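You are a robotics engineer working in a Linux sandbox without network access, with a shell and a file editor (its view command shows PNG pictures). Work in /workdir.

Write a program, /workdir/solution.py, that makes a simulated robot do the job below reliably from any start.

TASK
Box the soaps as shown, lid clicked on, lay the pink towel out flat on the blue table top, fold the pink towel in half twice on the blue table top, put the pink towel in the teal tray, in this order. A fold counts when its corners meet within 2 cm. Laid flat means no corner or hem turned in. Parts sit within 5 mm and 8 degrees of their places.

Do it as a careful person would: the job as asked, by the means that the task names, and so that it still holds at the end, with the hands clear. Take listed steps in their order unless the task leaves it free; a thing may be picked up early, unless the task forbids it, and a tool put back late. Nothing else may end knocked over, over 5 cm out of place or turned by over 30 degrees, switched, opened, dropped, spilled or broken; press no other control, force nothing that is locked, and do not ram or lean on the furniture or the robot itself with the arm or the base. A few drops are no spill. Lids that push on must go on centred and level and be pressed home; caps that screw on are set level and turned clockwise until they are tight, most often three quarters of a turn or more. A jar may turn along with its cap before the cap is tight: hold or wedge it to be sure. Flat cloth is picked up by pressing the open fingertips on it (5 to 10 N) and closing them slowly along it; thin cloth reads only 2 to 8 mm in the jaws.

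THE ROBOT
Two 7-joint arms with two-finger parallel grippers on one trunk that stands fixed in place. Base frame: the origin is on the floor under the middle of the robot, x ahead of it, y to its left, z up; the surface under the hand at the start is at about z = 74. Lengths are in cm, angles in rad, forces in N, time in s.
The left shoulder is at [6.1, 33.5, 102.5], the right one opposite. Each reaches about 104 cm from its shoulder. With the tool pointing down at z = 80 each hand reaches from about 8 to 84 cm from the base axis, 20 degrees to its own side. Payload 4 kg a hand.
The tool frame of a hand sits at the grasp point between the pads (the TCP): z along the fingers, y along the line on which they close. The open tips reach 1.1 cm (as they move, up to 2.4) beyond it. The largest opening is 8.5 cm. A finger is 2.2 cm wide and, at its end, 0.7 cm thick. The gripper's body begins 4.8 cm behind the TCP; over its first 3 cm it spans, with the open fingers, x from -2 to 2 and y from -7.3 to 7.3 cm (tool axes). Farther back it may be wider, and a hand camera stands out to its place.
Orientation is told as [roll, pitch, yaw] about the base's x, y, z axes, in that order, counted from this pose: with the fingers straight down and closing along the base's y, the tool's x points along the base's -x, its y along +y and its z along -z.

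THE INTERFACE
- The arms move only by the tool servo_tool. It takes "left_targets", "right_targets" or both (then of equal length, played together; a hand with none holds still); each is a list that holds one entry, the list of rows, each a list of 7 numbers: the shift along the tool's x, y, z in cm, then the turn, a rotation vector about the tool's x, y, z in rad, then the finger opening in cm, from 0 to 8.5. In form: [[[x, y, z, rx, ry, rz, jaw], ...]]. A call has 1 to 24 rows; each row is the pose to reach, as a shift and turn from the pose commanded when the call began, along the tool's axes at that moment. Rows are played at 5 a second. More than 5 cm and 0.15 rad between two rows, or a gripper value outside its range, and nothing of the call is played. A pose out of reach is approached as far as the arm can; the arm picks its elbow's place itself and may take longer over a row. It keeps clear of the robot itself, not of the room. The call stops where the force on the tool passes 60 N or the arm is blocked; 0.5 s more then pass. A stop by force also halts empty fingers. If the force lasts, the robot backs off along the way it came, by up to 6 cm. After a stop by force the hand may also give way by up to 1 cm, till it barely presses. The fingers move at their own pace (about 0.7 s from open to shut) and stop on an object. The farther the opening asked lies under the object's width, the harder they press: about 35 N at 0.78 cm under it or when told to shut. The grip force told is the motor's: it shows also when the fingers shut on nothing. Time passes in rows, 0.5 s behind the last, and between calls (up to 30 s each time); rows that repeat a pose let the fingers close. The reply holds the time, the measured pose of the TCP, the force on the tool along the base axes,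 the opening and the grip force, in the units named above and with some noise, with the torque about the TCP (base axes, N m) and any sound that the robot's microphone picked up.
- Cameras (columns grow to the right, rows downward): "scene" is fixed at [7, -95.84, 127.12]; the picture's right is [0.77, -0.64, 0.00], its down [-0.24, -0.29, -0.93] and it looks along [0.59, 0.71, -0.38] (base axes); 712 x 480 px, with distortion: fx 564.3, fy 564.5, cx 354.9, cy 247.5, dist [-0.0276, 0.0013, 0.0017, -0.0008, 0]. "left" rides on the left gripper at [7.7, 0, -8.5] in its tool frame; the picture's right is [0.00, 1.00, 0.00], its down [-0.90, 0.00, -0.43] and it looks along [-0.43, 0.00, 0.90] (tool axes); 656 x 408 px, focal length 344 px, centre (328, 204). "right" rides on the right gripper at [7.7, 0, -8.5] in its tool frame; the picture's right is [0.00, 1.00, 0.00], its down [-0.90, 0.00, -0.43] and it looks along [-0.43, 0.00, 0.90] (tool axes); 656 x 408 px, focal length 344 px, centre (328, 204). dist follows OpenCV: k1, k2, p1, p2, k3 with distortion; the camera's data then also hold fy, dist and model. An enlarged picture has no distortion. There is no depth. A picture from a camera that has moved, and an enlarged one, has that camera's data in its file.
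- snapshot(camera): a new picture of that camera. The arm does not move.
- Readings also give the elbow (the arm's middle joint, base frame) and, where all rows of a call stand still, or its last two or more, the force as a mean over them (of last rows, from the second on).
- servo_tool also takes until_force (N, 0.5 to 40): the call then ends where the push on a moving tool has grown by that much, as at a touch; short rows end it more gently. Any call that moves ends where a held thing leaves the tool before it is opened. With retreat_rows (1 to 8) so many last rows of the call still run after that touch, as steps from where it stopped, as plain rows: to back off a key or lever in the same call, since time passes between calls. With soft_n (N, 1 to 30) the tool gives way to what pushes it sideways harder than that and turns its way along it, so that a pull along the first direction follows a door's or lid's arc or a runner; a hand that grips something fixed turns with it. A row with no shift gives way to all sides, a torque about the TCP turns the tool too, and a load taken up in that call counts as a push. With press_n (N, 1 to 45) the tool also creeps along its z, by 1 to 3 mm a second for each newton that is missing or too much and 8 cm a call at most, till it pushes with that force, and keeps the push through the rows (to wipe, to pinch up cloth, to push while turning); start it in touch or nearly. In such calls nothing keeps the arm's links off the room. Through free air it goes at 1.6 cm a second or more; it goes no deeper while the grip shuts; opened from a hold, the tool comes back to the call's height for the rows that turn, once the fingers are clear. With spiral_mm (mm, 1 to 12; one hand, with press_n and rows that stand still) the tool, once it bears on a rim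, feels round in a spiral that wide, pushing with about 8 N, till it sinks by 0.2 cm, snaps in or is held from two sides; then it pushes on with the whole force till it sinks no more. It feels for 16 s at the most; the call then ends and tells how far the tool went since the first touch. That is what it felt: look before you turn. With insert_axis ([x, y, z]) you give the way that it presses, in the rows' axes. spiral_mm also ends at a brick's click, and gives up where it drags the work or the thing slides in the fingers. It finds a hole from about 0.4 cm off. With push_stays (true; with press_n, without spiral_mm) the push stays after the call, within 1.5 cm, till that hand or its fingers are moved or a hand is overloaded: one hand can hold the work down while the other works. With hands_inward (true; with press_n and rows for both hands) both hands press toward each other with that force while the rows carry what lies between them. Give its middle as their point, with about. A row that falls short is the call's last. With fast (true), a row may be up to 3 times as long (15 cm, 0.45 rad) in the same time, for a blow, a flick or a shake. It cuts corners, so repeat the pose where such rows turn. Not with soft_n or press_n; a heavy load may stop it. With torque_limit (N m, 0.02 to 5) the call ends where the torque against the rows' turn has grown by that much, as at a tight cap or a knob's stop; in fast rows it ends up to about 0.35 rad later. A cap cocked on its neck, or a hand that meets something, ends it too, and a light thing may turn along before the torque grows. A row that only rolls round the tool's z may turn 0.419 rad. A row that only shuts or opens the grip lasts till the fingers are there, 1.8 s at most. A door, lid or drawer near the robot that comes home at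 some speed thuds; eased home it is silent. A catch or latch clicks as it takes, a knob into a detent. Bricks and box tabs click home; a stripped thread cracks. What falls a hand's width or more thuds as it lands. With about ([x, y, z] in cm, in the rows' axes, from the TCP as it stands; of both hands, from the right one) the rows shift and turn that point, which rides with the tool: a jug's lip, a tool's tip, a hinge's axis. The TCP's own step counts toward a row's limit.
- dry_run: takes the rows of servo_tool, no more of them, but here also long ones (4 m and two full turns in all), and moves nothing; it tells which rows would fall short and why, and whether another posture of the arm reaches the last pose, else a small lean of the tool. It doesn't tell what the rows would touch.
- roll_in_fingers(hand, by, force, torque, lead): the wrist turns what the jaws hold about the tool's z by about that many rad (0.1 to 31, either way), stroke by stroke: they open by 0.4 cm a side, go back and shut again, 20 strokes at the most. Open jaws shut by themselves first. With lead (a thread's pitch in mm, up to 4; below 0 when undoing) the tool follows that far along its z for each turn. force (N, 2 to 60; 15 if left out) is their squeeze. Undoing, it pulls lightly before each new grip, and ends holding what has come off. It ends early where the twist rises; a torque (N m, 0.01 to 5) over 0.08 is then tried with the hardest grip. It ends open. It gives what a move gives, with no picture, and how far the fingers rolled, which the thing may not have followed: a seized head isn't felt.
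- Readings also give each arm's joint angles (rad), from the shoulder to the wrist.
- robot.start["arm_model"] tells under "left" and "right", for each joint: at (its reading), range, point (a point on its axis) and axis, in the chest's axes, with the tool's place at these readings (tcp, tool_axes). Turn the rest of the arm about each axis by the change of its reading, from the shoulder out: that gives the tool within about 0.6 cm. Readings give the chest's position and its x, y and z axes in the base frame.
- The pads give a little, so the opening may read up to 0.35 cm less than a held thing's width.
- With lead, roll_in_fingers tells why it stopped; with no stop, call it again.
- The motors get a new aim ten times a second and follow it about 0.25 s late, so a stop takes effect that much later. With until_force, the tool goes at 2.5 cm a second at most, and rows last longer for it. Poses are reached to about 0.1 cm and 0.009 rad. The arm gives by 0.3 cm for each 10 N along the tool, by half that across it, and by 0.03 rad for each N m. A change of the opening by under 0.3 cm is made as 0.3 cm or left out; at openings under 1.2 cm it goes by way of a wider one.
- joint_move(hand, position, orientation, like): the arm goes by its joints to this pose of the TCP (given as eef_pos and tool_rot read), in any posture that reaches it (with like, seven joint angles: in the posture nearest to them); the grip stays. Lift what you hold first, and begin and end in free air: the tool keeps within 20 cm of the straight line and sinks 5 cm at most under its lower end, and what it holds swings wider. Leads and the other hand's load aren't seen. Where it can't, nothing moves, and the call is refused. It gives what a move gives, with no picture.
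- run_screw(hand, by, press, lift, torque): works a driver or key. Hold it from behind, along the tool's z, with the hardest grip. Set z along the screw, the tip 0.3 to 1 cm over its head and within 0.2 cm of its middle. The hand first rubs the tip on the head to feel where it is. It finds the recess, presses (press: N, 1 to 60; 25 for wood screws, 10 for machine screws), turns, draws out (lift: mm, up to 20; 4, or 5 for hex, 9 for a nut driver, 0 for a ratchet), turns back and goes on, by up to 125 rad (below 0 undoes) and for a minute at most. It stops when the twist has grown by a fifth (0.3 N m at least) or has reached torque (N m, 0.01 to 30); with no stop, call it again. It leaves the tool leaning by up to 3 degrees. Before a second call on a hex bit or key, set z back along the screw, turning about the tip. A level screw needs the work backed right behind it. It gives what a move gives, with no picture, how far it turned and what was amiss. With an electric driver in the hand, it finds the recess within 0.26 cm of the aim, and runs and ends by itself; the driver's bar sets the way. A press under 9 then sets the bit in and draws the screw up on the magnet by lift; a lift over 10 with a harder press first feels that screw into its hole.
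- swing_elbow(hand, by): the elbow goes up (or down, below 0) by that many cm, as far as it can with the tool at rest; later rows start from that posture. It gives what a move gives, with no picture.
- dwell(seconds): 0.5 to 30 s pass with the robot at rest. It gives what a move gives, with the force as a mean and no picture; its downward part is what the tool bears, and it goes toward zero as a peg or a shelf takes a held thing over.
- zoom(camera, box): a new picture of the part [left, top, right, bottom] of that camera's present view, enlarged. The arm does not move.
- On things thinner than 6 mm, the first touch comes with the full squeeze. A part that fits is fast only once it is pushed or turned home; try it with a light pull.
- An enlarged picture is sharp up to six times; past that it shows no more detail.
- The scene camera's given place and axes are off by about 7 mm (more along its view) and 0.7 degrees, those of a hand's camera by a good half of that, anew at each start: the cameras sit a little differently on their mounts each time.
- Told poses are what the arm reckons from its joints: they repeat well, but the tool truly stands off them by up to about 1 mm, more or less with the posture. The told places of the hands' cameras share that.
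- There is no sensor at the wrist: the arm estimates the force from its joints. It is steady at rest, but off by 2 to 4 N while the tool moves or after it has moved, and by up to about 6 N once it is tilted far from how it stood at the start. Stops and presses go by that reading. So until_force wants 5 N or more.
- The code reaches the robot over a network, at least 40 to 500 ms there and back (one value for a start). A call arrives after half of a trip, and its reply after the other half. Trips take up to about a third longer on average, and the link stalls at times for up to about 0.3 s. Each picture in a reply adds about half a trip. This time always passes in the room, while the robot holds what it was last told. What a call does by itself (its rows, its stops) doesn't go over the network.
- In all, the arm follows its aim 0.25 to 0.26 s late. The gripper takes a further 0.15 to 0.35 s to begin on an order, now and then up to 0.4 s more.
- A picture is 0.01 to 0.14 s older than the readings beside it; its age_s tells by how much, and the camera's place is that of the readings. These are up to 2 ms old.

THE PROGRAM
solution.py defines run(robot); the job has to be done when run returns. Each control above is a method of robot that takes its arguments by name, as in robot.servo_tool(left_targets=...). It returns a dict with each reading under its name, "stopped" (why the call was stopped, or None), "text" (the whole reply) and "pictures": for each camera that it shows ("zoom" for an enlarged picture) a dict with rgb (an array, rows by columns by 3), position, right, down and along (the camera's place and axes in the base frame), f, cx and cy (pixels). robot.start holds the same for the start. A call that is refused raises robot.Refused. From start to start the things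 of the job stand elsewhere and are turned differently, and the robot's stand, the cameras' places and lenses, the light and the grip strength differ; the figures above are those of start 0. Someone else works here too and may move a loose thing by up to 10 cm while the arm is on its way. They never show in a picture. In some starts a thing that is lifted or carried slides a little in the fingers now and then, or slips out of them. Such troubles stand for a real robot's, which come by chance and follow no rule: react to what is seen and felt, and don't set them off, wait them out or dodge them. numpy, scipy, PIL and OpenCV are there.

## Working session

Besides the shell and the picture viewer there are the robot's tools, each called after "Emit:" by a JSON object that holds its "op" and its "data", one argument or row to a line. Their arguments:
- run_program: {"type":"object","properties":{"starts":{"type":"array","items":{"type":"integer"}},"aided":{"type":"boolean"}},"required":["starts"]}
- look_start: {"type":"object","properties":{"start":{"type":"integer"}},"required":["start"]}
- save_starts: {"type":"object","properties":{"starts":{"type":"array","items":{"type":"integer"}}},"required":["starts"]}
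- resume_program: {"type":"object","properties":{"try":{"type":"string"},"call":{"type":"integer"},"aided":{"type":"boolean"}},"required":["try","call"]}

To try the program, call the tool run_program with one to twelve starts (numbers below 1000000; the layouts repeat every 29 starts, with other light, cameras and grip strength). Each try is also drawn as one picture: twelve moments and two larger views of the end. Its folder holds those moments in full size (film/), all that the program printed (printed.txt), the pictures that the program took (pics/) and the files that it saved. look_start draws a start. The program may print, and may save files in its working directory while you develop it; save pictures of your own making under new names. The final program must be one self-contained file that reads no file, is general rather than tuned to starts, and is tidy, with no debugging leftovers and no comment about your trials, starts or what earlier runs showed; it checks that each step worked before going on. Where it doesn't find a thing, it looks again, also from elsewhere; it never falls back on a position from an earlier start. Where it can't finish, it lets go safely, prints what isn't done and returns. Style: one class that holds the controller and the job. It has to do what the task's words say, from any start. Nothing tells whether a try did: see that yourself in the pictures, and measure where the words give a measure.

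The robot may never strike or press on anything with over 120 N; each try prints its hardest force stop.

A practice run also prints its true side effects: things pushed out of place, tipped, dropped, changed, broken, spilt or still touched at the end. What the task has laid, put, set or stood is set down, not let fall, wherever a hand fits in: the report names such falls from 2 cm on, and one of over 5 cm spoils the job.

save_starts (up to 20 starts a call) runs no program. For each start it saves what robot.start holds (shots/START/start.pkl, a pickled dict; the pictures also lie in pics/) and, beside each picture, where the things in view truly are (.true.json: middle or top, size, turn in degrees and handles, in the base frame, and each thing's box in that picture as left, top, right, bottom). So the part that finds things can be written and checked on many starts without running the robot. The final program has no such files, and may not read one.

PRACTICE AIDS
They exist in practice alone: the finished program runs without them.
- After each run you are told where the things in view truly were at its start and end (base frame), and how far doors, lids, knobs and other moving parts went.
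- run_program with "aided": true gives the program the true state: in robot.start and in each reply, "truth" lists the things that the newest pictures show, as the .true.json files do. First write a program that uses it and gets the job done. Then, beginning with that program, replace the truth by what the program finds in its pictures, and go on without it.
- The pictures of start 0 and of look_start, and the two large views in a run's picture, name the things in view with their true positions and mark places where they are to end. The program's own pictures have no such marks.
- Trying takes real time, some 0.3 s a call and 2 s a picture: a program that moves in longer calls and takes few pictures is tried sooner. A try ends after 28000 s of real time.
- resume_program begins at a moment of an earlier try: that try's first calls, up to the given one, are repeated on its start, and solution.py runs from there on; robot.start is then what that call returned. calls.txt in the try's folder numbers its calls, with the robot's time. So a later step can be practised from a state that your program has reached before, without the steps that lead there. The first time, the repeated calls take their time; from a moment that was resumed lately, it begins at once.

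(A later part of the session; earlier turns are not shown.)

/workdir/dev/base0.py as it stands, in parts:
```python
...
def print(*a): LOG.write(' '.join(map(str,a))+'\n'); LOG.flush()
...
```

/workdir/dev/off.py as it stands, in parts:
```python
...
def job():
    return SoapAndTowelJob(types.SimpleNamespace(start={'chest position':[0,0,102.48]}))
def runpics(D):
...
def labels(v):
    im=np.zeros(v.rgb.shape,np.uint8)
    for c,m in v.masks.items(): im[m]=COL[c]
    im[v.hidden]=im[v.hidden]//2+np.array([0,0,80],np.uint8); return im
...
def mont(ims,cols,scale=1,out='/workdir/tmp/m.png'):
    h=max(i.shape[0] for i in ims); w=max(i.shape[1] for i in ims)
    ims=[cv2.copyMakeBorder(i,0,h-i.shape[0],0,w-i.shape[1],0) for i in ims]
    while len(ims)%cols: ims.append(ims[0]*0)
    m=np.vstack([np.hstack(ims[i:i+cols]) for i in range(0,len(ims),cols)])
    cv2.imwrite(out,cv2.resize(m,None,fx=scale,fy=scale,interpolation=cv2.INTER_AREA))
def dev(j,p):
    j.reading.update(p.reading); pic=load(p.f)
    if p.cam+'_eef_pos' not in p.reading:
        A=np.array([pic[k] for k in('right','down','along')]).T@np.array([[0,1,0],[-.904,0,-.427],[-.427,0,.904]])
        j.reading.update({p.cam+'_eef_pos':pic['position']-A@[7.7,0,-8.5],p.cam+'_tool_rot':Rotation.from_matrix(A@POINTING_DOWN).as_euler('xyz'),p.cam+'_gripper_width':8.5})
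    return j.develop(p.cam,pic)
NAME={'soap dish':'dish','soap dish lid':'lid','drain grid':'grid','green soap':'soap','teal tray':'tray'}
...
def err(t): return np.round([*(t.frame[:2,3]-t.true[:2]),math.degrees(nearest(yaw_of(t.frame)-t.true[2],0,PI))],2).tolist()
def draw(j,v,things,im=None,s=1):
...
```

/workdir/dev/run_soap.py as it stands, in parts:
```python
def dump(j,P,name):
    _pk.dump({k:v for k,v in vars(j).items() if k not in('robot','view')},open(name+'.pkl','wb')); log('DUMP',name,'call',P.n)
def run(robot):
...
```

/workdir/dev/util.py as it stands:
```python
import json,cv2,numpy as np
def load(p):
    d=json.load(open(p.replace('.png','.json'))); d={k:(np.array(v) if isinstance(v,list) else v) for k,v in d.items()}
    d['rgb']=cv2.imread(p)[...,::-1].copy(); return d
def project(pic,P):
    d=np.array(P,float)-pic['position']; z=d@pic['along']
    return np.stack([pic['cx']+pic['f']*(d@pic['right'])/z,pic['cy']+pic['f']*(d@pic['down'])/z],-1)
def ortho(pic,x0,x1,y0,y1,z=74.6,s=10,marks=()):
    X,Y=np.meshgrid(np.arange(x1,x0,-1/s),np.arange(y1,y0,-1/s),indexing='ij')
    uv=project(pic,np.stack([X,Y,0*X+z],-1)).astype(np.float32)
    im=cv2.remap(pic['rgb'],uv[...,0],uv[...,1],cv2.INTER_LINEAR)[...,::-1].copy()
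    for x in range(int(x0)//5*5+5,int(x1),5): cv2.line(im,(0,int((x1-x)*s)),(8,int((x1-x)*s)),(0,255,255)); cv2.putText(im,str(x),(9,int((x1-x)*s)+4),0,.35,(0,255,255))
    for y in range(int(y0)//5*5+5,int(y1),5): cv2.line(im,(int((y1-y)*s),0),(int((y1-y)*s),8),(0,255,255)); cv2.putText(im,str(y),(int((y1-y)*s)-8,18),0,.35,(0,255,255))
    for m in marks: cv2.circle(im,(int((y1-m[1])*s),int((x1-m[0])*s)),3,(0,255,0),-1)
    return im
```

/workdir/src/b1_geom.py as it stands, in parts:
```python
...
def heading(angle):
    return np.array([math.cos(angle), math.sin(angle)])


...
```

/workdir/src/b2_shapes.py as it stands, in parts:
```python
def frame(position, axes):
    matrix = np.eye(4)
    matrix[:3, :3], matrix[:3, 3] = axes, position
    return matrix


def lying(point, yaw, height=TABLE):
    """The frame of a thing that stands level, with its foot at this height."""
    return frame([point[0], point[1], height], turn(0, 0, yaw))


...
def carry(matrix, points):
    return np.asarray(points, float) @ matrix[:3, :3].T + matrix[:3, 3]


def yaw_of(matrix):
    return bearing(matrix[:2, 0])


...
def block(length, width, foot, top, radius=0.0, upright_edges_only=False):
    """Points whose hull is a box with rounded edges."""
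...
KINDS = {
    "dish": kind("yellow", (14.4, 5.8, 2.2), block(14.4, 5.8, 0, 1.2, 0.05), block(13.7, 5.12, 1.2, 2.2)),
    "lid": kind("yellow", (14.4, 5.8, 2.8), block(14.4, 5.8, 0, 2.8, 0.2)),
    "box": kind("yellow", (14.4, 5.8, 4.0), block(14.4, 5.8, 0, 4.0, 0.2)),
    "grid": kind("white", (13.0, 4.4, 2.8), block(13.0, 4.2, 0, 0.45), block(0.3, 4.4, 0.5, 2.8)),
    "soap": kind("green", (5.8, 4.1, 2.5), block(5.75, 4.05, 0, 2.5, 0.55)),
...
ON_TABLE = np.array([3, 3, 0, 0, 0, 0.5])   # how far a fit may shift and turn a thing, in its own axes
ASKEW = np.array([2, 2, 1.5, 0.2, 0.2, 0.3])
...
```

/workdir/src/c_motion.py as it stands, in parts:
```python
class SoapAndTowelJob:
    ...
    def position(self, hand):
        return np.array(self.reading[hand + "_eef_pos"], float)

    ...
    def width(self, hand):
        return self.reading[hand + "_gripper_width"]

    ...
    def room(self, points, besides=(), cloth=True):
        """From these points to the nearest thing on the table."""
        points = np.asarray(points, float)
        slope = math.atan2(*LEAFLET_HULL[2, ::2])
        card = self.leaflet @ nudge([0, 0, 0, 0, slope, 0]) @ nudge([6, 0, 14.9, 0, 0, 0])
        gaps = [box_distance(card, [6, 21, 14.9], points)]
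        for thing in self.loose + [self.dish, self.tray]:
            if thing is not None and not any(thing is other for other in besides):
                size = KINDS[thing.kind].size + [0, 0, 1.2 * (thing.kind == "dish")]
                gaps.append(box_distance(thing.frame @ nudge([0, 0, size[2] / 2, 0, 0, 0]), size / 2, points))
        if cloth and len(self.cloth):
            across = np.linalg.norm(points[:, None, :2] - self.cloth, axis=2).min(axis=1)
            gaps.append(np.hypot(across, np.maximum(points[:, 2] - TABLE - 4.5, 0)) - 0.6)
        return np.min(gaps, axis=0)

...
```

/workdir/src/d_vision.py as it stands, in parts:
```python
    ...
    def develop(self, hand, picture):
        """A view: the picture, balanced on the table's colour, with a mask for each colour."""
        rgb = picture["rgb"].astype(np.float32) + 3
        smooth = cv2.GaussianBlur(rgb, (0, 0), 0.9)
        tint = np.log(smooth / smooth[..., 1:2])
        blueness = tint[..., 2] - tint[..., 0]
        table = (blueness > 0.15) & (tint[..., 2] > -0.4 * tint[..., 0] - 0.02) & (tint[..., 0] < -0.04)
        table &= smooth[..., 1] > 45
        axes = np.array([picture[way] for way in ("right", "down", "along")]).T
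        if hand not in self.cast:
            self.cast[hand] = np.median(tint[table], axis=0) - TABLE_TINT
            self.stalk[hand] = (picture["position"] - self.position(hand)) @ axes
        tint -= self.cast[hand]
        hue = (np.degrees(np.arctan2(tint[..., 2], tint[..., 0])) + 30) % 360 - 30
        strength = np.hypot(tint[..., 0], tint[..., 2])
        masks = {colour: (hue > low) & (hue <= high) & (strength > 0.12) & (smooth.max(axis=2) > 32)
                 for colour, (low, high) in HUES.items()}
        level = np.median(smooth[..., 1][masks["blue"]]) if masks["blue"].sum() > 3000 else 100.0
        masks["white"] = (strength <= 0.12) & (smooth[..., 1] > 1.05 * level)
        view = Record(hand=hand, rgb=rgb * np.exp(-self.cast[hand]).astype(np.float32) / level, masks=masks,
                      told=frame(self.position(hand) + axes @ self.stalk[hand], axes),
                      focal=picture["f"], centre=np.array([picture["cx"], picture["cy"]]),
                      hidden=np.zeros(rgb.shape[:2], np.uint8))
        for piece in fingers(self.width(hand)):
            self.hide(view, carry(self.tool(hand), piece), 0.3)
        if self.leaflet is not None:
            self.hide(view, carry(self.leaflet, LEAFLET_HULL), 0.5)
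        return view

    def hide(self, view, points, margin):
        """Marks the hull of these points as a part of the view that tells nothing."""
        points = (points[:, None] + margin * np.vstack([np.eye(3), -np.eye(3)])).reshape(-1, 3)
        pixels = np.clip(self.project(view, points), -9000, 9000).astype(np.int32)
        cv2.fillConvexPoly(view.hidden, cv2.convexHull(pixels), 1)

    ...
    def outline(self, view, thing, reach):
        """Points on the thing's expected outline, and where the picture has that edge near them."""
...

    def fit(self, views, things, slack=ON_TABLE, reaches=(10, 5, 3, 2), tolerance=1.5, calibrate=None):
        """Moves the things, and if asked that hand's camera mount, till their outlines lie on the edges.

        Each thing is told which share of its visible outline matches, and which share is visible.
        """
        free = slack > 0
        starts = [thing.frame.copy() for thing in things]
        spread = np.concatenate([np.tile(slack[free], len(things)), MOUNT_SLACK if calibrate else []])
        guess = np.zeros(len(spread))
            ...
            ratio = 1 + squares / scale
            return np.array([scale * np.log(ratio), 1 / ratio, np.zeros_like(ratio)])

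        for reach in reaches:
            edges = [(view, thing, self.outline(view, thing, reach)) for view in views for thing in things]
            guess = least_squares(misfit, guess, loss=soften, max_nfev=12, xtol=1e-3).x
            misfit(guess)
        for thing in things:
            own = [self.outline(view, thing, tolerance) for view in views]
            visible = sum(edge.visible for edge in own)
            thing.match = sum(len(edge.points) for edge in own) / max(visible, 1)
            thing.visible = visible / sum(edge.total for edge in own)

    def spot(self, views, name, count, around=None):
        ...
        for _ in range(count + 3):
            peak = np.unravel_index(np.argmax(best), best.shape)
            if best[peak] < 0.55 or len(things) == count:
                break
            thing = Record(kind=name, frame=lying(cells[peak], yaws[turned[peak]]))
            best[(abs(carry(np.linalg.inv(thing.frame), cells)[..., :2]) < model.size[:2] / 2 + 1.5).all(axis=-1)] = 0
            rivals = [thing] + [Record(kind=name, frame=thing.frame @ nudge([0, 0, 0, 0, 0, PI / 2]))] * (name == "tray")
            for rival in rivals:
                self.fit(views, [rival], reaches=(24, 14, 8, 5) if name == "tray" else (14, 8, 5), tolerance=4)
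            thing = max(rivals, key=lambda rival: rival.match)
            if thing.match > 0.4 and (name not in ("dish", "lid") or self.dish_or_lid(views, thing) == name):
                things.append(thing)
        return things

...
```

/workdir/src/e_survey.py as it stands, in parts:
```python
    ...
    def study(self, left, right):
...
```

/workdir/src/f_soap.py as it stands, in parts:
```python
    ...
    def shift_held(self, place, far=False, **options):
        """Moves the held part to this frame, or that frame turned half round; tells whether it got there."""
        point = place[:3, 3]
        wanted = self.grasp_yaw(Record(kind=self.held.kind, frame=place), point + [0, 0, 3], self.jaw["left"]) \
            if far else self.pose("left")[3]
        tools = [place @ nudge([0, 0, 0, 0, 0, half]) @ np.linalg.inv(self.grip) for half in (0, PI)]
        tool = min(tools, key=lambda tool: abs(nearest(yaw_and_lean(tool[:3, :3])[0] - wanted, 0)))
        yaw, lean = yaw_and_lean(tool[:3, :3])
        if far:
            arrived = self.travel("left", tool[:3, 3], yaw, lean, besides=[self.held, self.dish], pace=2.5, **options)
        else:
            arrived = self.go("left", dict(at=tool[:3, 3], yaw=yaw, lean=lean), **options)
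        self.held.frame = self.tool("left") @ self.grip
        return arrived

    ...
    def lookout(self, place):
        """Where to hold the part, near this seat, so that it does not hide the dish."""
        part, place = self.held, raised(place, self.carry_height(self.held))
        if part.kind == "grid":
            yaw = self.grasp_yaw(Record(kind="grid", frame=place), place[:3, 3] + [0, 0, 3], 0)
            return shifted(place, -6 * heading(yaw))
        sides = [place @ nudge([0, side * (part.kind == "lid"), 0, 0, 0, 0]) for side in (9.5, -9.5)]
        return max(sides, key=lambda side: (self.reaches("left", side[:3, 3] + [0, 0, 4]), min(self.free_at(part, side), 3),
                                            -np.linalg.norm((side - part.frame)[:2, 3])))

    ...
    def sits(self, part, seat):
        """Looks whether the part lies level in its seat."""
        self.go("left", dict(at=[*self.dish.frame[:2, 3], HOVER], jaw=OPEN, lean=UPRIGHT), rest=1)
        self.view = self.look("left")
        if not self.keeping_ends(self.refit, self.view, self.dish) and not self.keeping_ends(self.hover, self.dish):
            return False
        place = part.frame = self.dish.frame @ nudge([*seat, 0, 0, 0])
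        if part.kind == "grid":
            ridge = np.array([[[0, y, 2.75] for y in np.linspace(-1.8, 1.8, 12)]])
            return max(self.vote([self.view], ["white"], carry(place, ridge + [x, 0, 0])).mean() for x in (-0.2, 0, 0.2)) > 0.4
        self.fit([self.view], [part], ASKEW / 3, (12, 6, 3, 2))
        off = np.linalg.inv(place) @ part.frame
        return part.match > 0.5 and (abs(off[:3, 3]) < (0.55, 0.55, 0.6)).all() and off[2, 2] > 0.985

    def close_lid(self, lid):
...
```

```bash
cd /workdir; cut -c1-170 runs/022_start1/log.txt | sed -n 5,42p; echo; grep -v TRUE runs/022_start3/log.txt | cut -c1-170 | grep -A22 'install soap \[-3' 
```

```text
 #18 48s refit view dish(56.04,25.92,74.00 y83.6 t0 m0.98 v1.00) -> True 
  #20 52s refit view grid(41.93,25.94,73.90 y88.3 t4 m0.74 v1.00) -> True 
 #25 61s pick grid(41.92,25.99,77.69 y88.2 t4 m0.88 v0.70) -> True grid(41.92,25.99,77.69 y88.2 t4 m0.88 v0.70) grip [0.11 0.   3.63] seen [0.08 0.02 3.6 ] w 0.28
  #27 63s inspect_held  -> view grid(61.96,25.23,77.63 y83.6 t0 m0.76 v0.71) grip [0.11 0.   3.63] seen [0.08 0.02 3.6 ] w 0.28
  #27 63s refit view dish(56.04,25.92,74.00 y83.6 t0 m0.93 v0.08) -> False 
  #29 66s inspect_held  -> view grid(68.96,32.24,77.68 y83.6 t0 m0.74 v0.70) grip [0.11 0.   3.63] seen [0.08 0.02 3.6 ] w 0.28
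  #31 68s inspect_held  -> view grid(69.03,18.19,77.67 y83.5 t0 m0.58 v0.70) grip [0.11 0.   3.63] seen [0.08 0.02 3.6 ] w 0.28
  #33 71s inspect_held  -> view grid(54.94,18.26,77.65 y83.6 t0 m0.76 v0.70) grip [0.11 0.   3.63] seen [0.08 0.02 3.6 ] w 0.28
   #35 75s lower_held  -> 1.95 z 79.88 F [0.0, -0.2, 0.1]
   ! #36 {'stopped': 'stopped in row 2 (left hand): it sank and bears again, or is held from two sides; the commanded pose is now the measured one', 'the left tool went s
  #36 84s seat_held  -> False 
      TRUE dish(56.2,25.5,74.0 y-96 t0) grid(56.2,25.4,75.7 y-96 t3) soap(53.3,43.9,74.0 y16 t0) soap(38.7,14.7,74.0 y-88 t0) lid(82.7,34.6,74.0 y-15 t0)
  #39 87s inspect_held  -> view grid(62.12,25.17,77.76 y83.1 t4 m0.82 v0.72) grip [0.29 0.01 3.48] seen [0.26 0.02 3.45] w 0.28
  #39 87s refit view dish(56.02,25.90,74.00 y83.5 t0 m0.78 v0.05) -> False 
  #41 89s inspect_held  -> view grid(69.18,32.22,77.79 y83.2 t4 m0.72 v0.70) grip [0.29 0.01 3.48] seen [0.26 0.02 3.45] w 0.28
  #43 92s inspect_held  -> view grid(69.07,18.11,77.72 y83.1 t4 m0.60 v0.71) grip [0.29 0.01 3.48] seen [0.26 0.02 3.45] w 0.28
  #45 94s inspect_held  -> view grid(55.11,18.23,77.81 y83.1 t4 m0.91 v0.72) grip [0.29 0.01 3.48] seen [0.26 0.02 3.45] w 0.28
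   #47 99s lower_held  -> 0.07 z 77.86 F [-1.5, 0.0, 2.2]
  #47 99s seat_held  -> True 
      TRUE dish(56.3,25.4,74.0 y-95 t0) grid(56.3,25.4,74.4 y-95 t2) soap(53.3,43.9,74.0 y16 t0) soap(38.7,14.7,74.0 y-88 t0) lid(82.7,34.6,74.0 y-15 t0)
 #47 99s insert [0,0,0.40] -> True 
  #51 105s refit view dish(56.11,25.44,74.00 y84.5 t0 m0.63 v1.00) -> False 
  #53 109s refit view dish(56.28,25.53,74.00 y84.8 t0 m0.99 v1.00) -> True 
 #53 109s sits grid(56.28,25.53,74.40 y84.8 t0 m0.91 v0.72) [0,0,0.40] -> True 
      TRUE dish(56.3,25.4,74.0 y-95 t0) grid(56.3,25.4,74.4 y-95 t0) soap(53.3,43.9,74.0 y16 t0) soap(38.7,14.7,74.0 y-88 t0) lid(82.7,34.6,74.0 y-15 t0)
#53 109s install grid [0,0,0.40] -> None 
  #55 113s refit view soap(53.23,43.85,74.00 y15.9 t0 m1.00 v1.00) -> True 
 #60 122s pick soap(53.16,43.90,77.77 y15.7 t0 m0.93 v0.57) -> True soap(53.16,43.90,77.77 y15.7 t0 m0.93 v0.57) grip [-0.04  0.    3.01] seen [-0.02  0.01  3.05] w 4.08
  #62 125s inspect_held  -> view soap(56.63,28.73,77.72 y84.6 t0 m0.97 v0.56) grip [-0.04  0.    3.01] seen [-0.02  0.01  3.05] w 4.08
  #62 125s refit view dish(56.28,25.53,74.00 y84.8 t0 m0.57 v0.61) -> False 
  #64 127s inspect_held  -> view soap(63.64,35.85,77.72 y84.9 t0 m0.94 v0.56) grip [-0.04  0.    3.01] seen [-0.02  0.01  3.05] w 4.08
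  #66 130s inspect_held  -> view soap(63.55,21.69,77.66 y84.5 t0 m0.96 v0.56) grip [-0.04  0.    3.01] seen [-0.02  0.01  3.05] w 4.08
 #66 130s insert [3.30,0,0.90] -> False 
 #67 130s inspect_held  -> view soap(63.55,21.69,77.66 y84.5 t0 m0.96 v0.56) grip [-0.04  0.    3.01] seen [-0.02  0.01  3.05] w 4.08
  #70 136s lower_held  -> 0.34 z 77.05 F [-0.6, 1.7, 5.2]
 #72 140s put_aside  -> None 
 #77 147s look_round  -> None 
 #79 156s refit view dish(56.29,25.56,74.00 y84.8 t0 m0.99 v1.00) -> True 

#85 153s install soap [-3.30,0,0.90] -> None 
  #87 155s refit view lid(62.98,20.83,74.00 y174.9 t0 m0.95 v1.00) -> True 
 #92 164s pick lid(63.01,20.85,78.14 y174.6 t0 m0.98 v0.58) -> True lid(63.01,20.85,78.14 y174.6 t0 m0.98 v0.58) grip [0.01 0.   2.85] seen [-0.    0.02  2.78] w 5.83
  #94 165s inspect_held  -> view lid(59.90,24.49,78.14 y-170.9 t0 m0.98 v0.58) grip [0.01 0.   2.85] seen [-0.    0.02  2.78] w 5.83
  #94 165s refit view dish(58.48,33.94,74.00 y8.2 t0 m0.90 v0.66) -> True 
 #94 165s insert [0,0,1.20] -> False 
 #95 165s inspect_held  -> view lid(59.90,24.49,78.14 y-170.9 t0 m0.98 v0.58) grip [0.01 0.   2.85] seen [-0.    0.02  2.78] w 5.83
  #98 171s lower_held  -> 0.33 z 76.88 F [-0.2, -0.3, 0.4]
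 #100 175s put_aside  -> None 
 #105 180s look_round  -> None 
 #107 186s refit view dish(58.52,33.93,74.00 y8.8 t0 m0.99 v1.00) -> True 
  #109 188s refit view lid(59.91,24.46,74.00 y9.2 t0 m1.00 v1.00) -> True 
 #114 197s pick lid(60.02,24.53,78.05 y9.4 t0 m0.98 v0.59) -> True lid(60.02,24.53,78.05 y9.4 t0 m0.98 v0.59) grip [0.04 0.   2.9 ] seen [0.04 0.02 2.81] w 5.83
  #116 198s inspect_held  -> view lid(59.95,24.58,77.78 y8.9 t0 m0.98 v0.61) grip [0.05 0.01 3.22] seen [0.04 0.03 3.13] w 5.83
  #116 198s refit view dish(58.50,33.93,74.00 y8.7 t0 m0.73 v0.67) -> True 
 #116 198s insert [0,0,1.20] -> False 
 #117 198s inspect_held  -> view lid(59.95,24.58,77.78 y8.9 t0 m0.98 v0.61) grip [0.05 0.01 3.22] seen [0.04 0.03 3.13] w 5.83
  #120 204s lower_held  -> 0.33 z 77.25 F [-0.6, 0.5, 1.9]
 #122 207s put_aside  -> None 
 #127 213s look_round  -> None 
 #129 219s refit view dish(58.51,33.93,74.00 y8.8 t0 m1.00 v1.00) -> True 
  #131 220s refit view lid(59.89,24.60,74.00 y8.9 t0 m0.99 v1.00) -> True 
 #136 229s pick lid(59.93,24.62,78.06 y9.3 t0 m0.98 v0.59) -> True lid(59.93,24.62,78.06 y9.3 t0 m0.98 v0.59) grip [0.04 0.   2.84] seen [0.03 0.02 2.77] w 5.83
```

```bash
cd /workdir; grep -v 'inspect_held\|refit\|TRUE' runs/022_start4/log.txt | cut -c1-150 | sed -n 4,48p; grep -h 'went s' runs/022*/log.txt | cut -c150-400; grep -h 'lower_held' runs/022_start[23]/log.txt | head -8
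```

```text
[-0.06, -0.02, -0.24, 0.01, -0.0, 0.0] [grid(47.97,31.55,74.00 y105.6 t0 m0.98 v1.00),soap(42.34,6.91,74.00 y125.1 t0 m1.00 v0.49),soap(50.37,18.05,74
 #25 60s pick grid(47.80,31.46,77.71 y104.8 t0 m0.67 v0.72) -> True grid(47.80,31.46,77.71 y104.8 t0 m0.67 v0.72) grip [-0.    0.    3.67] seen [-0.1 
   #35 74s lower_held  -> 1.89 z 79.86 F [-0.8, -0.3, 1.1]
   ! #36 {'stopped': 'stopped in row 2 (left hand): it sank and bears again, or is held from two sides; the commanded pose is now the measured one', '
  #36 89s seat_held  -> True 
 #36 89s insert [0,0,0.40] -> True 
 #40 94s sits grid(58.64,37.82,74.40 y86.5 t0 m0.78 v0.73) [0,0,0.40] -> True 
#40 94s install grid [0,0,0.40] -> None 
 #47 106s pick soap(50.30,18.11,77.80 y6.3 t0 m0.97 v0.57) -> True soap(50.30,18.11,77.80 y6.3 t0 m0.97 v0.57) grip [0.04 0.   3.04] seen [0.1  0.04 2
   #51 112s lower_held  -> -0.05 z 78.46 F [-1.9, -0.4, 0.1]
  #51 112s seat_held  -> True 
 #51 112s insert [3.30,0,0.90] -> True 
 #55 117s sits soap(58.99,40.94,75.71 y86.6 t1 m0.69 v1.00) [3.30,0,0.90] -> False 
 #64 127s pick soap(58.85,41.09,77.52 y86.9 t9 m0.88 v0.58) -> True soap(58.85,41.09,77.52 y86.9 t9 m0.88 v0.58) grip [0.3  0.01 2.82] seen [0.3  0.01
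   #68 132s lower_held  -> 0.03 z 78.54 F [0.0, -0.1, 1.7]
  #68 132s seat_held  -> True 
 #68 132s insert [3.30,0,0.90] -> True 
 #72 137s sits soap(58.87,40.91,75.78 y86.4 t0 m0.68 v1.00) [3.30,0,0.90] -> False 
 #81 148s pick soap(59.01,41.03,77.44 y86.5 t12 m0.84 v0.59) -> True soap(59.01,41.03,77.44 y86.5 t12 m0.84 v0.59) grip [0.41 0.03 2.76] seen [0.41 0.
   #89 158s lower_held  -> 1.24 z 79.75 F [-0.1, -0.6, 0.3]
  #89 158s seat_held  -> False 
 #102 172s insert [3.30,0,0.90] -> False 
  #106 179s lower_held  -> 0.52 z 77.64 F [-0.1, -1.4, 0.6]
 #108 182s put_aside  -> None 
 #113 190s look_round  -> None 
 #123 215s pick soap(64.60,34.99,77.67 y91.8 t0 m0.97 v0.56) -> True soap(64.60,34.99,77.67 y91.8 t0 m0.97 v0.56) grip [-0.09  0.    3.12] seen [0.   
   #132 230s lower_held  -> 0.03 z 78.54 F [0.1, -0.1, 0.7]
  #132 230s seat_held  -> True 
 #132 230s insert [3.30,0,0.90] -> True 
 #136 235s sits soap(54.37,41.86,75.19 y92.0 t7 m0.95 v1.00) [3.30,0,0.90] -> True 
#136 235s install soap [3.30,0,0.90] -> None 
 #143 248s pick soap(42.23,6.98,77.74 y125.6 t0 m0.96 v0.59) -> True soap(42.23,6.98,77.74 y125.6 t0 m0.96 v0.59) grip [-0.    0.    3.03] seen [0.07 
   #147 256s lower_held  -> -0.04 z 78.47 F [-0.6, -1.8, 0.7]
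  #147 256s seat_held  -> True 
 #147 256s insert [-3.30,0,0.90] -> True 
 #151 262s sits soap(54.87,35.58,75.06 y92.2 t1 m0.76 v1.00) [-3.30,0,0.90] -> True 
#151 262s install soap [-3.30,0,0.90] -> None 
  #159 276s slide lid(72.96,26.06,74.00 y107.2 t0 m1.00 v1.00) -> None 
 #166 288s pick lid(73.19,26.06,78.11 y107.6 t0 m0.98 v0.58) -> True lid(73.19,26.06,78.11 y107.6 t0 m0.98 v0.58) grip [-0.01  0.    2.85] seen [-0.  
   #172 301s lower_held  -> 0.24 z 78.19 F [-1.1, -1.2, 5.7]
   ! #173 {'heard': 'snap'}
  #173 303s seat_held  -> True 
 #173 303s insert [0,0,1.20] -> True 
 #175 308s close_lid lid(54.77,38.67,75.14 y-87.7 t0 m0.84 v0.58) -> True 
#175 308s install lid [0,0,1.20] -> None 
'the left tool went since the first touch': '[-0.16, -0.43, -0.61]', 'stopped in row 2 (left hand)': 'it sank and bears again, or is held from two sides; the commanded pose is now the measured one'}
'the left tool went since the first touch': '[-0.37, 0.01, -1.78]', 'stopped in row 2 (left hand)': 'it sank and bears again, or is held from two sides; the commanded pose is now the measured one'}
'the left tool went since the first touch': '[0.07, 0.25, -1.79]', 'stopped in row 2 (left hand)': 'it sank and bears again, or is held from two sides; the commanded pose is now the measured one'}
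'the left tool went since the first touch': '[-0.11, -0.58, -1.43]', 'stopped in row 2 (left hand)': 'it sank and bears again, or is held from two sides; the commanded pose is now the measured one'}
   #33 80s lower_held  -> 1.92 z 79.83 F [0.8, 1.5, 0.9]
  #53 118s lower_held  -> 0.31 z 77.12 F [-2.8, 0.4, 1.6]
  #77 160s lower_held  -> 0.32 z 77.07 F [-2.6, 0.8, 0.7]
  #101 203s lower_held  -> 0.31 z 77.16 F [-4.2, 0.3, 1.4]
  #125 247s lower_held  -> 0.31 z 77.17 F [-2.6, 2.0, 1.6]
  #149 290s lower_held  -> 0.47 z 77.13 F [-2.6, 0.6, 1.3]
  #175 338s lower_held  -> 0.30 z 77.09 F [-3.8, 0.7, 5.4]
   #31 68s lower_held  -> 1.94 z 79.87 F [-0.1, -0.1, 0.4]
```

```bash
cd /workdir; cut -c1-190 runs/022_start4/log.txt | sed -n 5,30p
```

```text
 #18 48s refit view dish(58.44,38.41,74.00 y85.2 t0 m1.00 v1.00) -> True 
  #20 51s refit view grid(47.85,31.47,74.00 y104.8 t0 m0.71 v1.00) -> True 
 #25 60s pick grid(47.80,31.46,77.71 y104.8 t0 m0.67 v0.72) -> True grid(47.80,31.46,77.71 y104.8 t0 m0.67 v0.72) grip [-0.    0.    3.67] seen [-0.1   0.05  3.66] w 0.28
  #27 62s inspect_held  -> view grid(64.46,37.92,77.64 y85.3 t0 m0.82 v0.73) grip [-0.    0.    3.67] seen [-0.1   0.05  3.66] w 0.28
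  #27 62s refit view dish(58.44,38.41,74.00 y85.2 t0 m0.90 v0.06) -> False 
  #29 64s inspect_held  -> view grid(71.52,44.89,77.77 y85.3 t0 m0.66 v0.72) grip [-0.    0.    3.67] seen [-0.1   0.05  3.66] w 0.28
  #31 67s inspect_held  -> view grid(71.44,30.94,77.57 y85.4 t0 m0.80 v0.72) grip [-0.    0.    3.67] seen [-0.1   0.05  3.66] w 0.28
  #33 69s inspect_held  -> view grid(57.37,31.00,77.66 y85.2 t0 m0.78 v0.73) grip [-0.    0.    3.67] seen [-0.1   0.05  3.66] w 0.28
   #35 74s lower_held  -> 1.89 z 79.86 F [-0.8, -0.3, 1.1]
   ! #36 {'stopped': 'stopped in row 2 (left hand): it sank and bears again, or is held from two sides; the commanded pose is now the measured one', 'the left tool went since the first touch
  #36 89s seat_held  -> True 
      TRUE dish(58.7,37.8,74.0 y86 t0) grid(58.6,37.8,74.6 y-94 t10) soap(50.4,18.1,74.0 y6 t0) soap(42.3,6.9,74.0 y-55 t0) lid(78.7,24.5,74.0 y-73 t0)
 #36 89s insert [0,0,0.40] -> True 
  #40 94s refit view dish(58.64,37.82,74.00 y86.5 t0 m0.99 v1.00) -> True 
 #40 94s sits grid(58.64,37.82,74.40 y86.5 t0 m0.78 v0.73) [0,0,0.40] -> True 
      TRUE dish(58.7,37.8,74.0 y86 t0) grid(58.8,37.7,74.4 y-94 t0) soap(50.4,18.1,74.0 y6 t0) soap(42.3,6.9,74.0 y-55 t0) lid(78.7,24.5,74.0 y-73 t0)
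#40 94s install grid [0,0,0.40] -> None 
  #42 97s refit view soap(50.31,18.02,74.00 y6.4 t0 m1.00 v1.00) -> True 
 #47 106s pick soap(50.30,18.11,77.80 y6.3 t0 m0.97 v0.57) -> True soap(50.30,18.11,77.80 y6.3 t0 m0.97 v0.57) grip [0.04 0.   3.04] seen [0.1  0.04 2.93] w 4.08
  #49 109s inspect_held  -> view soap(58.85,41.13,77.49 y86.5 t0 m1.00 v0.56) grip [0.04 0.   3.04] seen [0.1  0.04 2.93] w 4.08
  #49 109s refit view dish(58.70,37.75,74.00 y86.4 t0 m0.83 v0.62) -> True 
   #51 112s lower_held  -> -0.05 z 78.46 F [-1.9, -0.4, 0.1]
  #51 112s seat_held  -> True 
      TRUE dish(58.7,37.8,74.0 y86 t0) grid(58.8,37.7,74.4 y-94 t0) soap(58.9,41.1,75.4 y86 t0) soap(42.3,6.9,74.0 y-55 t0) lid(78.7,24.5,74.0 y-73 t0)
 #51 112s insert [3.30,0,0.90] -> True 
  #55 117s refit view dish(58.72,37.76,74.00 y86.4 t0 m1.00 v1.00) -> True 
```

```bash
cd /workdir; cut -c1-190 runs/022_start4/log.txt | sed -n 31,33p; cat > tmp/t7.py <<'EOF'
exec(open('/workdir/dev/off.py').read())
D='runs/022_start4'
P=runpics(D); j=job(); S=[p for p in P if p.n>0]
V=[dev(j,p) for p in S[:8]]
j.study([v for v in V if v.hand=='left'],[v for v in V if v.hand=='right'])
ims=[]
for p in S[8:]:
    if p.n not in (20,55): continue
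    v=dev(j,p)
    k='grid' if p.n==20 else 'soap'
    t=[t for t in p.truth if NAME.get(t['name'])==k][0]; print(t)
    th=Record(kind=k,frame=lying(t['centre'],math.radians(t['yaw']),t['foot_top_z'][0]))
    e=j.outline(v,th,5)
    im=draw(j,v,[th],s=2)
    for q in e.pixels: cv2.circle(im,tuple(((q+.5)*2-.5).astype(int)),2,(255,0,255),-1)
    ims.append(im[100:640,250:1060]); ims.append(cv2.resize(labels(v),None,fx=2,fy=2,interpolation=0)[100:640,250:1060])
mont(ims,2,0.9)
EOF
python3 tmp/t7.py
```

```text
 #55 117s sits soap(58.99,40.94,75.71 y86.6 t1 m0.69 v1.00) [3.30,0,0.90] -> False 
      TRUE dish(58.7,37.8,74.0 y86 t0) grid(58.8,37.7,74.4 y-94 t0) soap(58.9,41.1,74.9 y87 t0) soap(42.3,6.9,74.0 y-55 t0) lid(78.7,24.5,74.0 y-73 t0)
 #57 118s refit view dish(58.72,37.78,74.00 y86.4 t0 m0.96 v1.00) -> True 
{'name': 'drain grid', 'centre': [48.0, 31.6, 75.4], 'size': [13.0, 4.4, 2.8], 'yaw': -75.0, 'tilt': 0, 'foot_top_z': [74.0, 76.8]}
{'name': 'green soap', 'centre': [58.9, 41.1, 76.1], 'size': [5.8, 4.1, 2.5], 'yaw': 87.0, 'tilt': 0, 'foot_top_z': [74.9, 77.4]}
```

View /workdir/tmp/m.png

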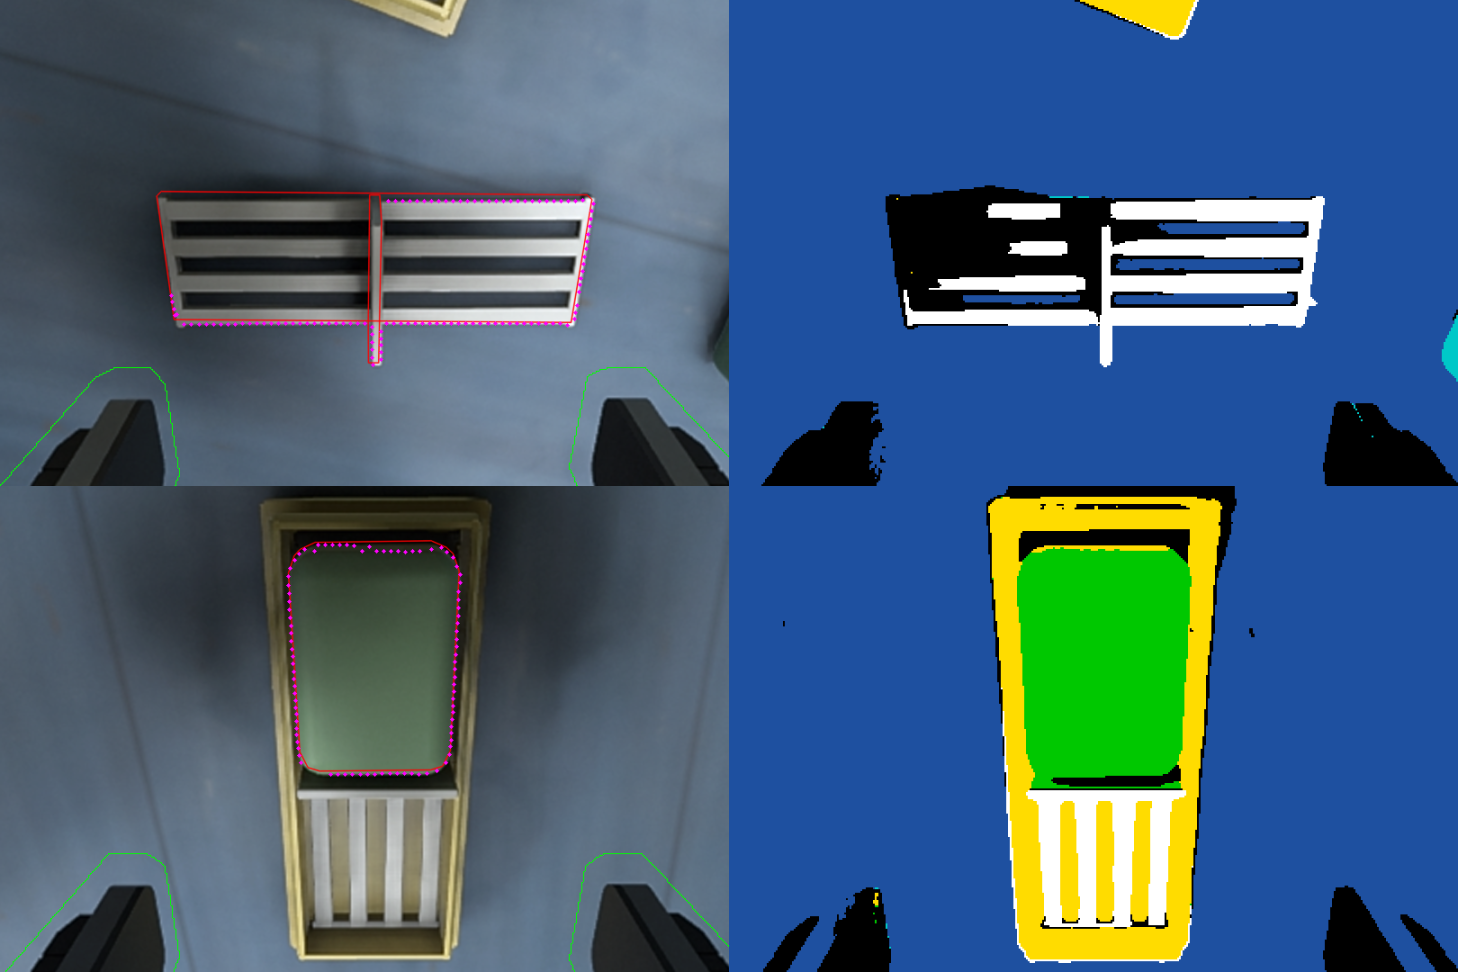

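```bash
cd /workdir; python3 - <<'EOF'
p='src/d_vision.py'; s=open(p).read()
s=s.replace('''        masks["white"] = (strength <= 0.12) & (smooth[..., 1] > 1.05 * level)
''','''        share, light = (cv2.blur(masks["blue"] * value, (91, 91)) for value in (np.float32(1), smooth[..., 1]))
        shaded = 1.15 * (light + 0.02 * level) / (share + 0.02)
        masks["white"] = (strength <= 0.12) & (smooth[..., 1] > np.minimum(1.05 * level, shaded))
''')
s=s.replace("tolerance=1.5, calibrate=None","tolerance=1.0, calibrate=None")
s=s.replace('''            own = [self.outline(view, thing, tolerance) for view in views]
''','''            scales = [view.focal / np.linalg.norm((view.told - thing.frame)[:3, 3]) for view in views]
            own = [self.outline(view, thing, tolerance + 0.07 * scale) for view, scale in zip(views, scales)]
''')
s=s.replace("tolerance=4)","tolerance=3.5)")
open(p,'w').write(s)
p='src/b2_shapes.py'; s=open(p).read()
s=s.replace("block(13.0, 4.2, 0, 0.45)","block(13.0, 4.2, 0.35, 0.5)")
open(p,'w').write(s)
p='src/c_motion.py'; s=open(p).read()
s=s.replace("if thing is not None and not any(thing is other for other in besides):","if thing is not None and not any(thing is other for other in (self.held, *besides)):")
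open(p,'w').write(s)
p='src/f_soap.py'; s=open(p).read()
s=s.replace("-6 * heading(yaw)","6 * heading(yaw)")
s=s.replace("besides=[self.held, self.dish], pace","besides=[self.dish], pace")
s=s.replace('''        self.fit([self.view], [part], ASKEW / 3, (12, 6, 3, 2))
        off = np.linalg.inv(place) @ part.frame
        return part.match > 0.5 and (abs(off[:3, 3]) < (0.55, 0.55, 0.6)).all() and off[2, 2] > 0.985
''','''        self.fit([self.view], [part], ON_TABLE / 10, (8, 4, 2))
        off = np.linalg.inv(place) @ part.frame
        return part.match > 0.6 and (abs(off[:2, 3]) < 0.5).all() and abs(yaw_of(off)) < 0.12
''')
open(p,'w').write(s)
EOF
sed -i "s/if k not in('robot','view')}/if k not in('robot','view') and not callable(v)}/" dev/run_soap.py
cat > tmp/t8.py <<'EOF'
exec(open('/workdir/dev/off.py').read())
for D in sorted(glob.glob('runs/022_start*')):
  P=runpics(D); j=job(); S=[p for p in P if p.n>0]
  V=[dev(j,p) for p in S[:8]]
  j.study([v for v in V if v.hand=='left'],[v for v in V if v.hand=='right']); print(D,[t.kind for t in j.loose])
  R={}
  for p in S[8:40]:
    v=dev(j,p); o=[]
    for t in p.truth or []:
        if t['name'] in NAME and NAME[t['name']]!='tray':
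            k=NAME[t['name']]; th=Record(kind=k,frame=lying(t['centre'],math.radians(t['yaw']),t['foot_top_z'][0]),true=np.array([*t['centre'][:2],math.radians(t['yaw'])]))
            held=t['foot_top_z'][0]>76.5
            if k=='grid' and 74.1<t['foot_top_z'][0]<76.5 or t['tilt']>2: continue
            if np.linalg.norm(th.frame[:2,3]-j.position('left')[:2])>(2 if k!='dish' else 11) or j.position('left')[2]>85: continue
            sl=ON_TABLE if not held else np.array([0.1, 0.7, 0.7, 0.15, 0.01, 0.01] if k == "grid" else [0.7, 0.05, 0.7, 0.01, 0.15, 0.01])
            if k=='dish' and j.width('left')<7:
                for u in p.truth:
                    if u['name'] in NAME and u['foot_top_z'][0]>76.5:
                        for pc in KINDS[NAME[u['name']]].pieces: j.hide(v,carry(lying(u['centre'],math.radians(u['yaw']),u['foot_top_z'][0]),pc),0.15)
            j.fit([v],[th],sl,(8,4,2))
            if th.visible>0.3: R.setdefault(k+('H' if held else 'D' if t['foot_top_z'][0]>74.3 else 'L' if j.width('left')<7 else ''),[]).append([*err(th),th.match])
  for k,r in sorted(R.items()):
    r=np.array(r); print('  %-6s n%d mean %s max %s match min %.2f mean %.2f'%(k,len(r),np.round(r[:,:3].mean(0),2),abs(r[:,:3]).max(0),r[:,3].min(),r[:,3].mean()))
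EOF
python3 tmp/t8.py
```

```text
runs/022_start1 ['grid', 'soap', 'soap', 'lid']
  dish   n7 mean [ 0.01  0.05 -0.28] max [0.13 0.09 0.47] match min 0.66 mean 0.90
  dishL  n8 mean [0.02 0.04 0.12] max [0.12 0.26 0.74] match min 0.57 mean 0.75
  grid   n1 mean [ 0.   -0.08  0.16] max [0.   0.08 0.16] match min 0.95 mean 0.95
  gridH  n3 mean [ 0.1  -0.01 -0.21] max [0.2  0.03 0.45] match min 0.11 mean 0.65
  gridL  n1 mean [0.01 0.01 0.19] max [0.01 0.01 0.19] match min 0.95 mean 0.95
  soap   n3 mean [ 0.01 -0.01  0.16] max [0.05 0.03 0.37] match min 1.00 mean 1.00
  soapH  n2 mean [ 0.01 -0.02 -0.08] max [0.04 0.04 0.22] match min 0.96 mean 0.96
  soapL  n2 mean [-0.01 -0.   -0.55] max [0.04 0.01 0.65] match min 0.96 mean 0.97
runs/022_start2 ['grid', 'soap', 'soap', 'lid']
  dish   n8 mean [-0.08  0.    0.38] max [0.15 0.09 0.69] match min 0.95 mean 0.99
  dishL  n12 mean [-0.11  0.05  0.21] max [0.19 0.14 0.43] match min 0.71 mean 0.88
  grid   n1 mean [0.02 0.01 0.02] max [0.02 0.01 0.02] match min 0.99 mean 0.99
  gridH  n2 mean [0.06 0.06 0.1 ] max [0.07 0.23 0.21] match min 0.08 mean 0.49
  gridL  n1 mean [-0.08 -0.08  0.19] max [0.08 0.08 0.19] match min 0.95 mean 0.95
  soap   n4 mean [-0.01  0.01  0.13] max [0.05 0.07 0.89] match min 0.90 mean 0.96
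  soapH  n2 mean [ 0.36 -0.12 -0.04] max [0.37 0.12 0.04] match min 0.10 mean 0.10
  soapL  n3 mean [ 0.02 -0.02 -0.1 ] max [0.04 0.05 0.19] match min 0.93 mean 0.95
runs/022_start3 ['grid', 'soap', 'soap', 'lid']
  dish   n9 mean [ 0.01 -0.06 -0.2 ] max [0.03 0.08 0.34] match min 0.97 mean 1.00
  dishL  n10 mean [ 0.01 -0.08 -0.24] max [0.05 0.14 0.85] match min 0.76 mean 0.92
  grid   n1 mean [-0.01 -0.07 -0.38] max [0.01 0.07 0.38] match min 1.00 mean 1.00
  gridH  n1 mean [ 0.03 -0.24 -0.02] max [0.03 0.24 0.02] match min 0.10 mean 0.10
  gridL  n1 mean [-0.05 -0.11  0.18] max [0.05 0.11 0.18] match min 0.95 mean 0.95
  lid    n2 mean [ 0.04 -0.02  0.04] max [0.07 0.05 0.19] match min 1.00 mean 1.00
  lidL   n2 mean [ 0.02 -0.07  0.03] max [0.05 0.1  0.24] match min 0.92 mean 0.95
  soap   n2 mean [0.04 0.   0.13] max [0.11 0.02 0.2 ] match min 1.00 mean 1.00
  soapD  n2 mean [-0.16 -0.11  0.26] max [0.21 0.11 0.61] match min 0.61 mean 0.78
  soapL  n2 mean [ 0.   -0.02 -0.04] max [0.06 0.05 0.53] match min 0.96 mean 0.97
runs/022_start4 ['grid', 'soap', 'soap', 'lid']
  dish   n8 mean [-0.01 -0.02  0.43] max [0.05 0.07 0.53] match min 0.83 mean 0.96
  dishL  n11 mean [ 0.   -0.11  0.54] max [0.08 0.34 0.74] match min 0.60 mean 0.85
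  grid   n1 mean [-0.1  -0.09  0.5 ] max [0.1  0.09 0.5 ] match min 0.95 mean 0.95
  gridH  n2 mean [-0.08 -0.04  0.06] max [0.11 0.08 0.39] match min 0.91 mean 0.93
  gridL  n1 mean [-0.13 -0.08  0.12] max [0.13 0.08 0.12] match min 0.93 mean 0.93
  soap   n1 mean [-0.08 -0.07  0.42] max [0.08 0.07 0.42] match min 1.00 mean 1.00
  soapD  n4 mean [-0.01 -0.29  0.01] max [0.06 0.45 0.81] match min 0.23 mean 0.74
  soapH  n3 mean [ 0.03 -0.06 -0.04] max [0.05 0.1  0.2 ] match min 0.96 mean 0.98
  soapL  n1 mean [-0.12 -0.06  0.25] max [0.12 0.06 0.25] match min 0.95 mean 0.95
```

```bash
cd /workdir; cat > tmp/t7.py <<'EOF'
exec(open('/workdir/dev/off.py').read())
ims=[]
for D,N in (('runs/022_start1',(51,62)),('runs/022_start4',(55,))):
  P=runpics(D); j=job(); S=[p for p in P if p.n>0]
  V=[dev(j,p) for p in S[:8]]
  j.study([v for v in V if v.hand=='left'],[v for v in V if v.hand=='right'])
  for p in S[8:]:
    if p.n not in N: continue
    v=dev(j,p)
    k='dish' if p.n!=55 else 'soap'
    t=[t for t in p.truth if NAME.get(t['name'])==k][0]
    th=Record(kind=k,frame=lying(t['centre'],math.radians(t['yaw']),t['foot_top_z'][0]))
    j.fit([v],[th],ON_TABLE,(8,4,2)); print(th.match)
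    e=j.outline(v,th,5)
    im=draw(j,v,[th],s=2)
    for q in e.pixels: cv2.circle(im,tuple(((q+.5)*2-.5).astype(int)),2,(255,0,255),-1)
    ims.append(im[0:640,300:1000]); ims.append(cv2.resize(labels(v),None,fx=2,fy=2,interpolation=0)[0:640,300:1000])
mont(ims[::2]+ims[1::2],3,0.72)
EOF
python3 tmp/t7.py
```

```text
0.9491525423728814
0.6363636363636364
0.9789473684210527
```

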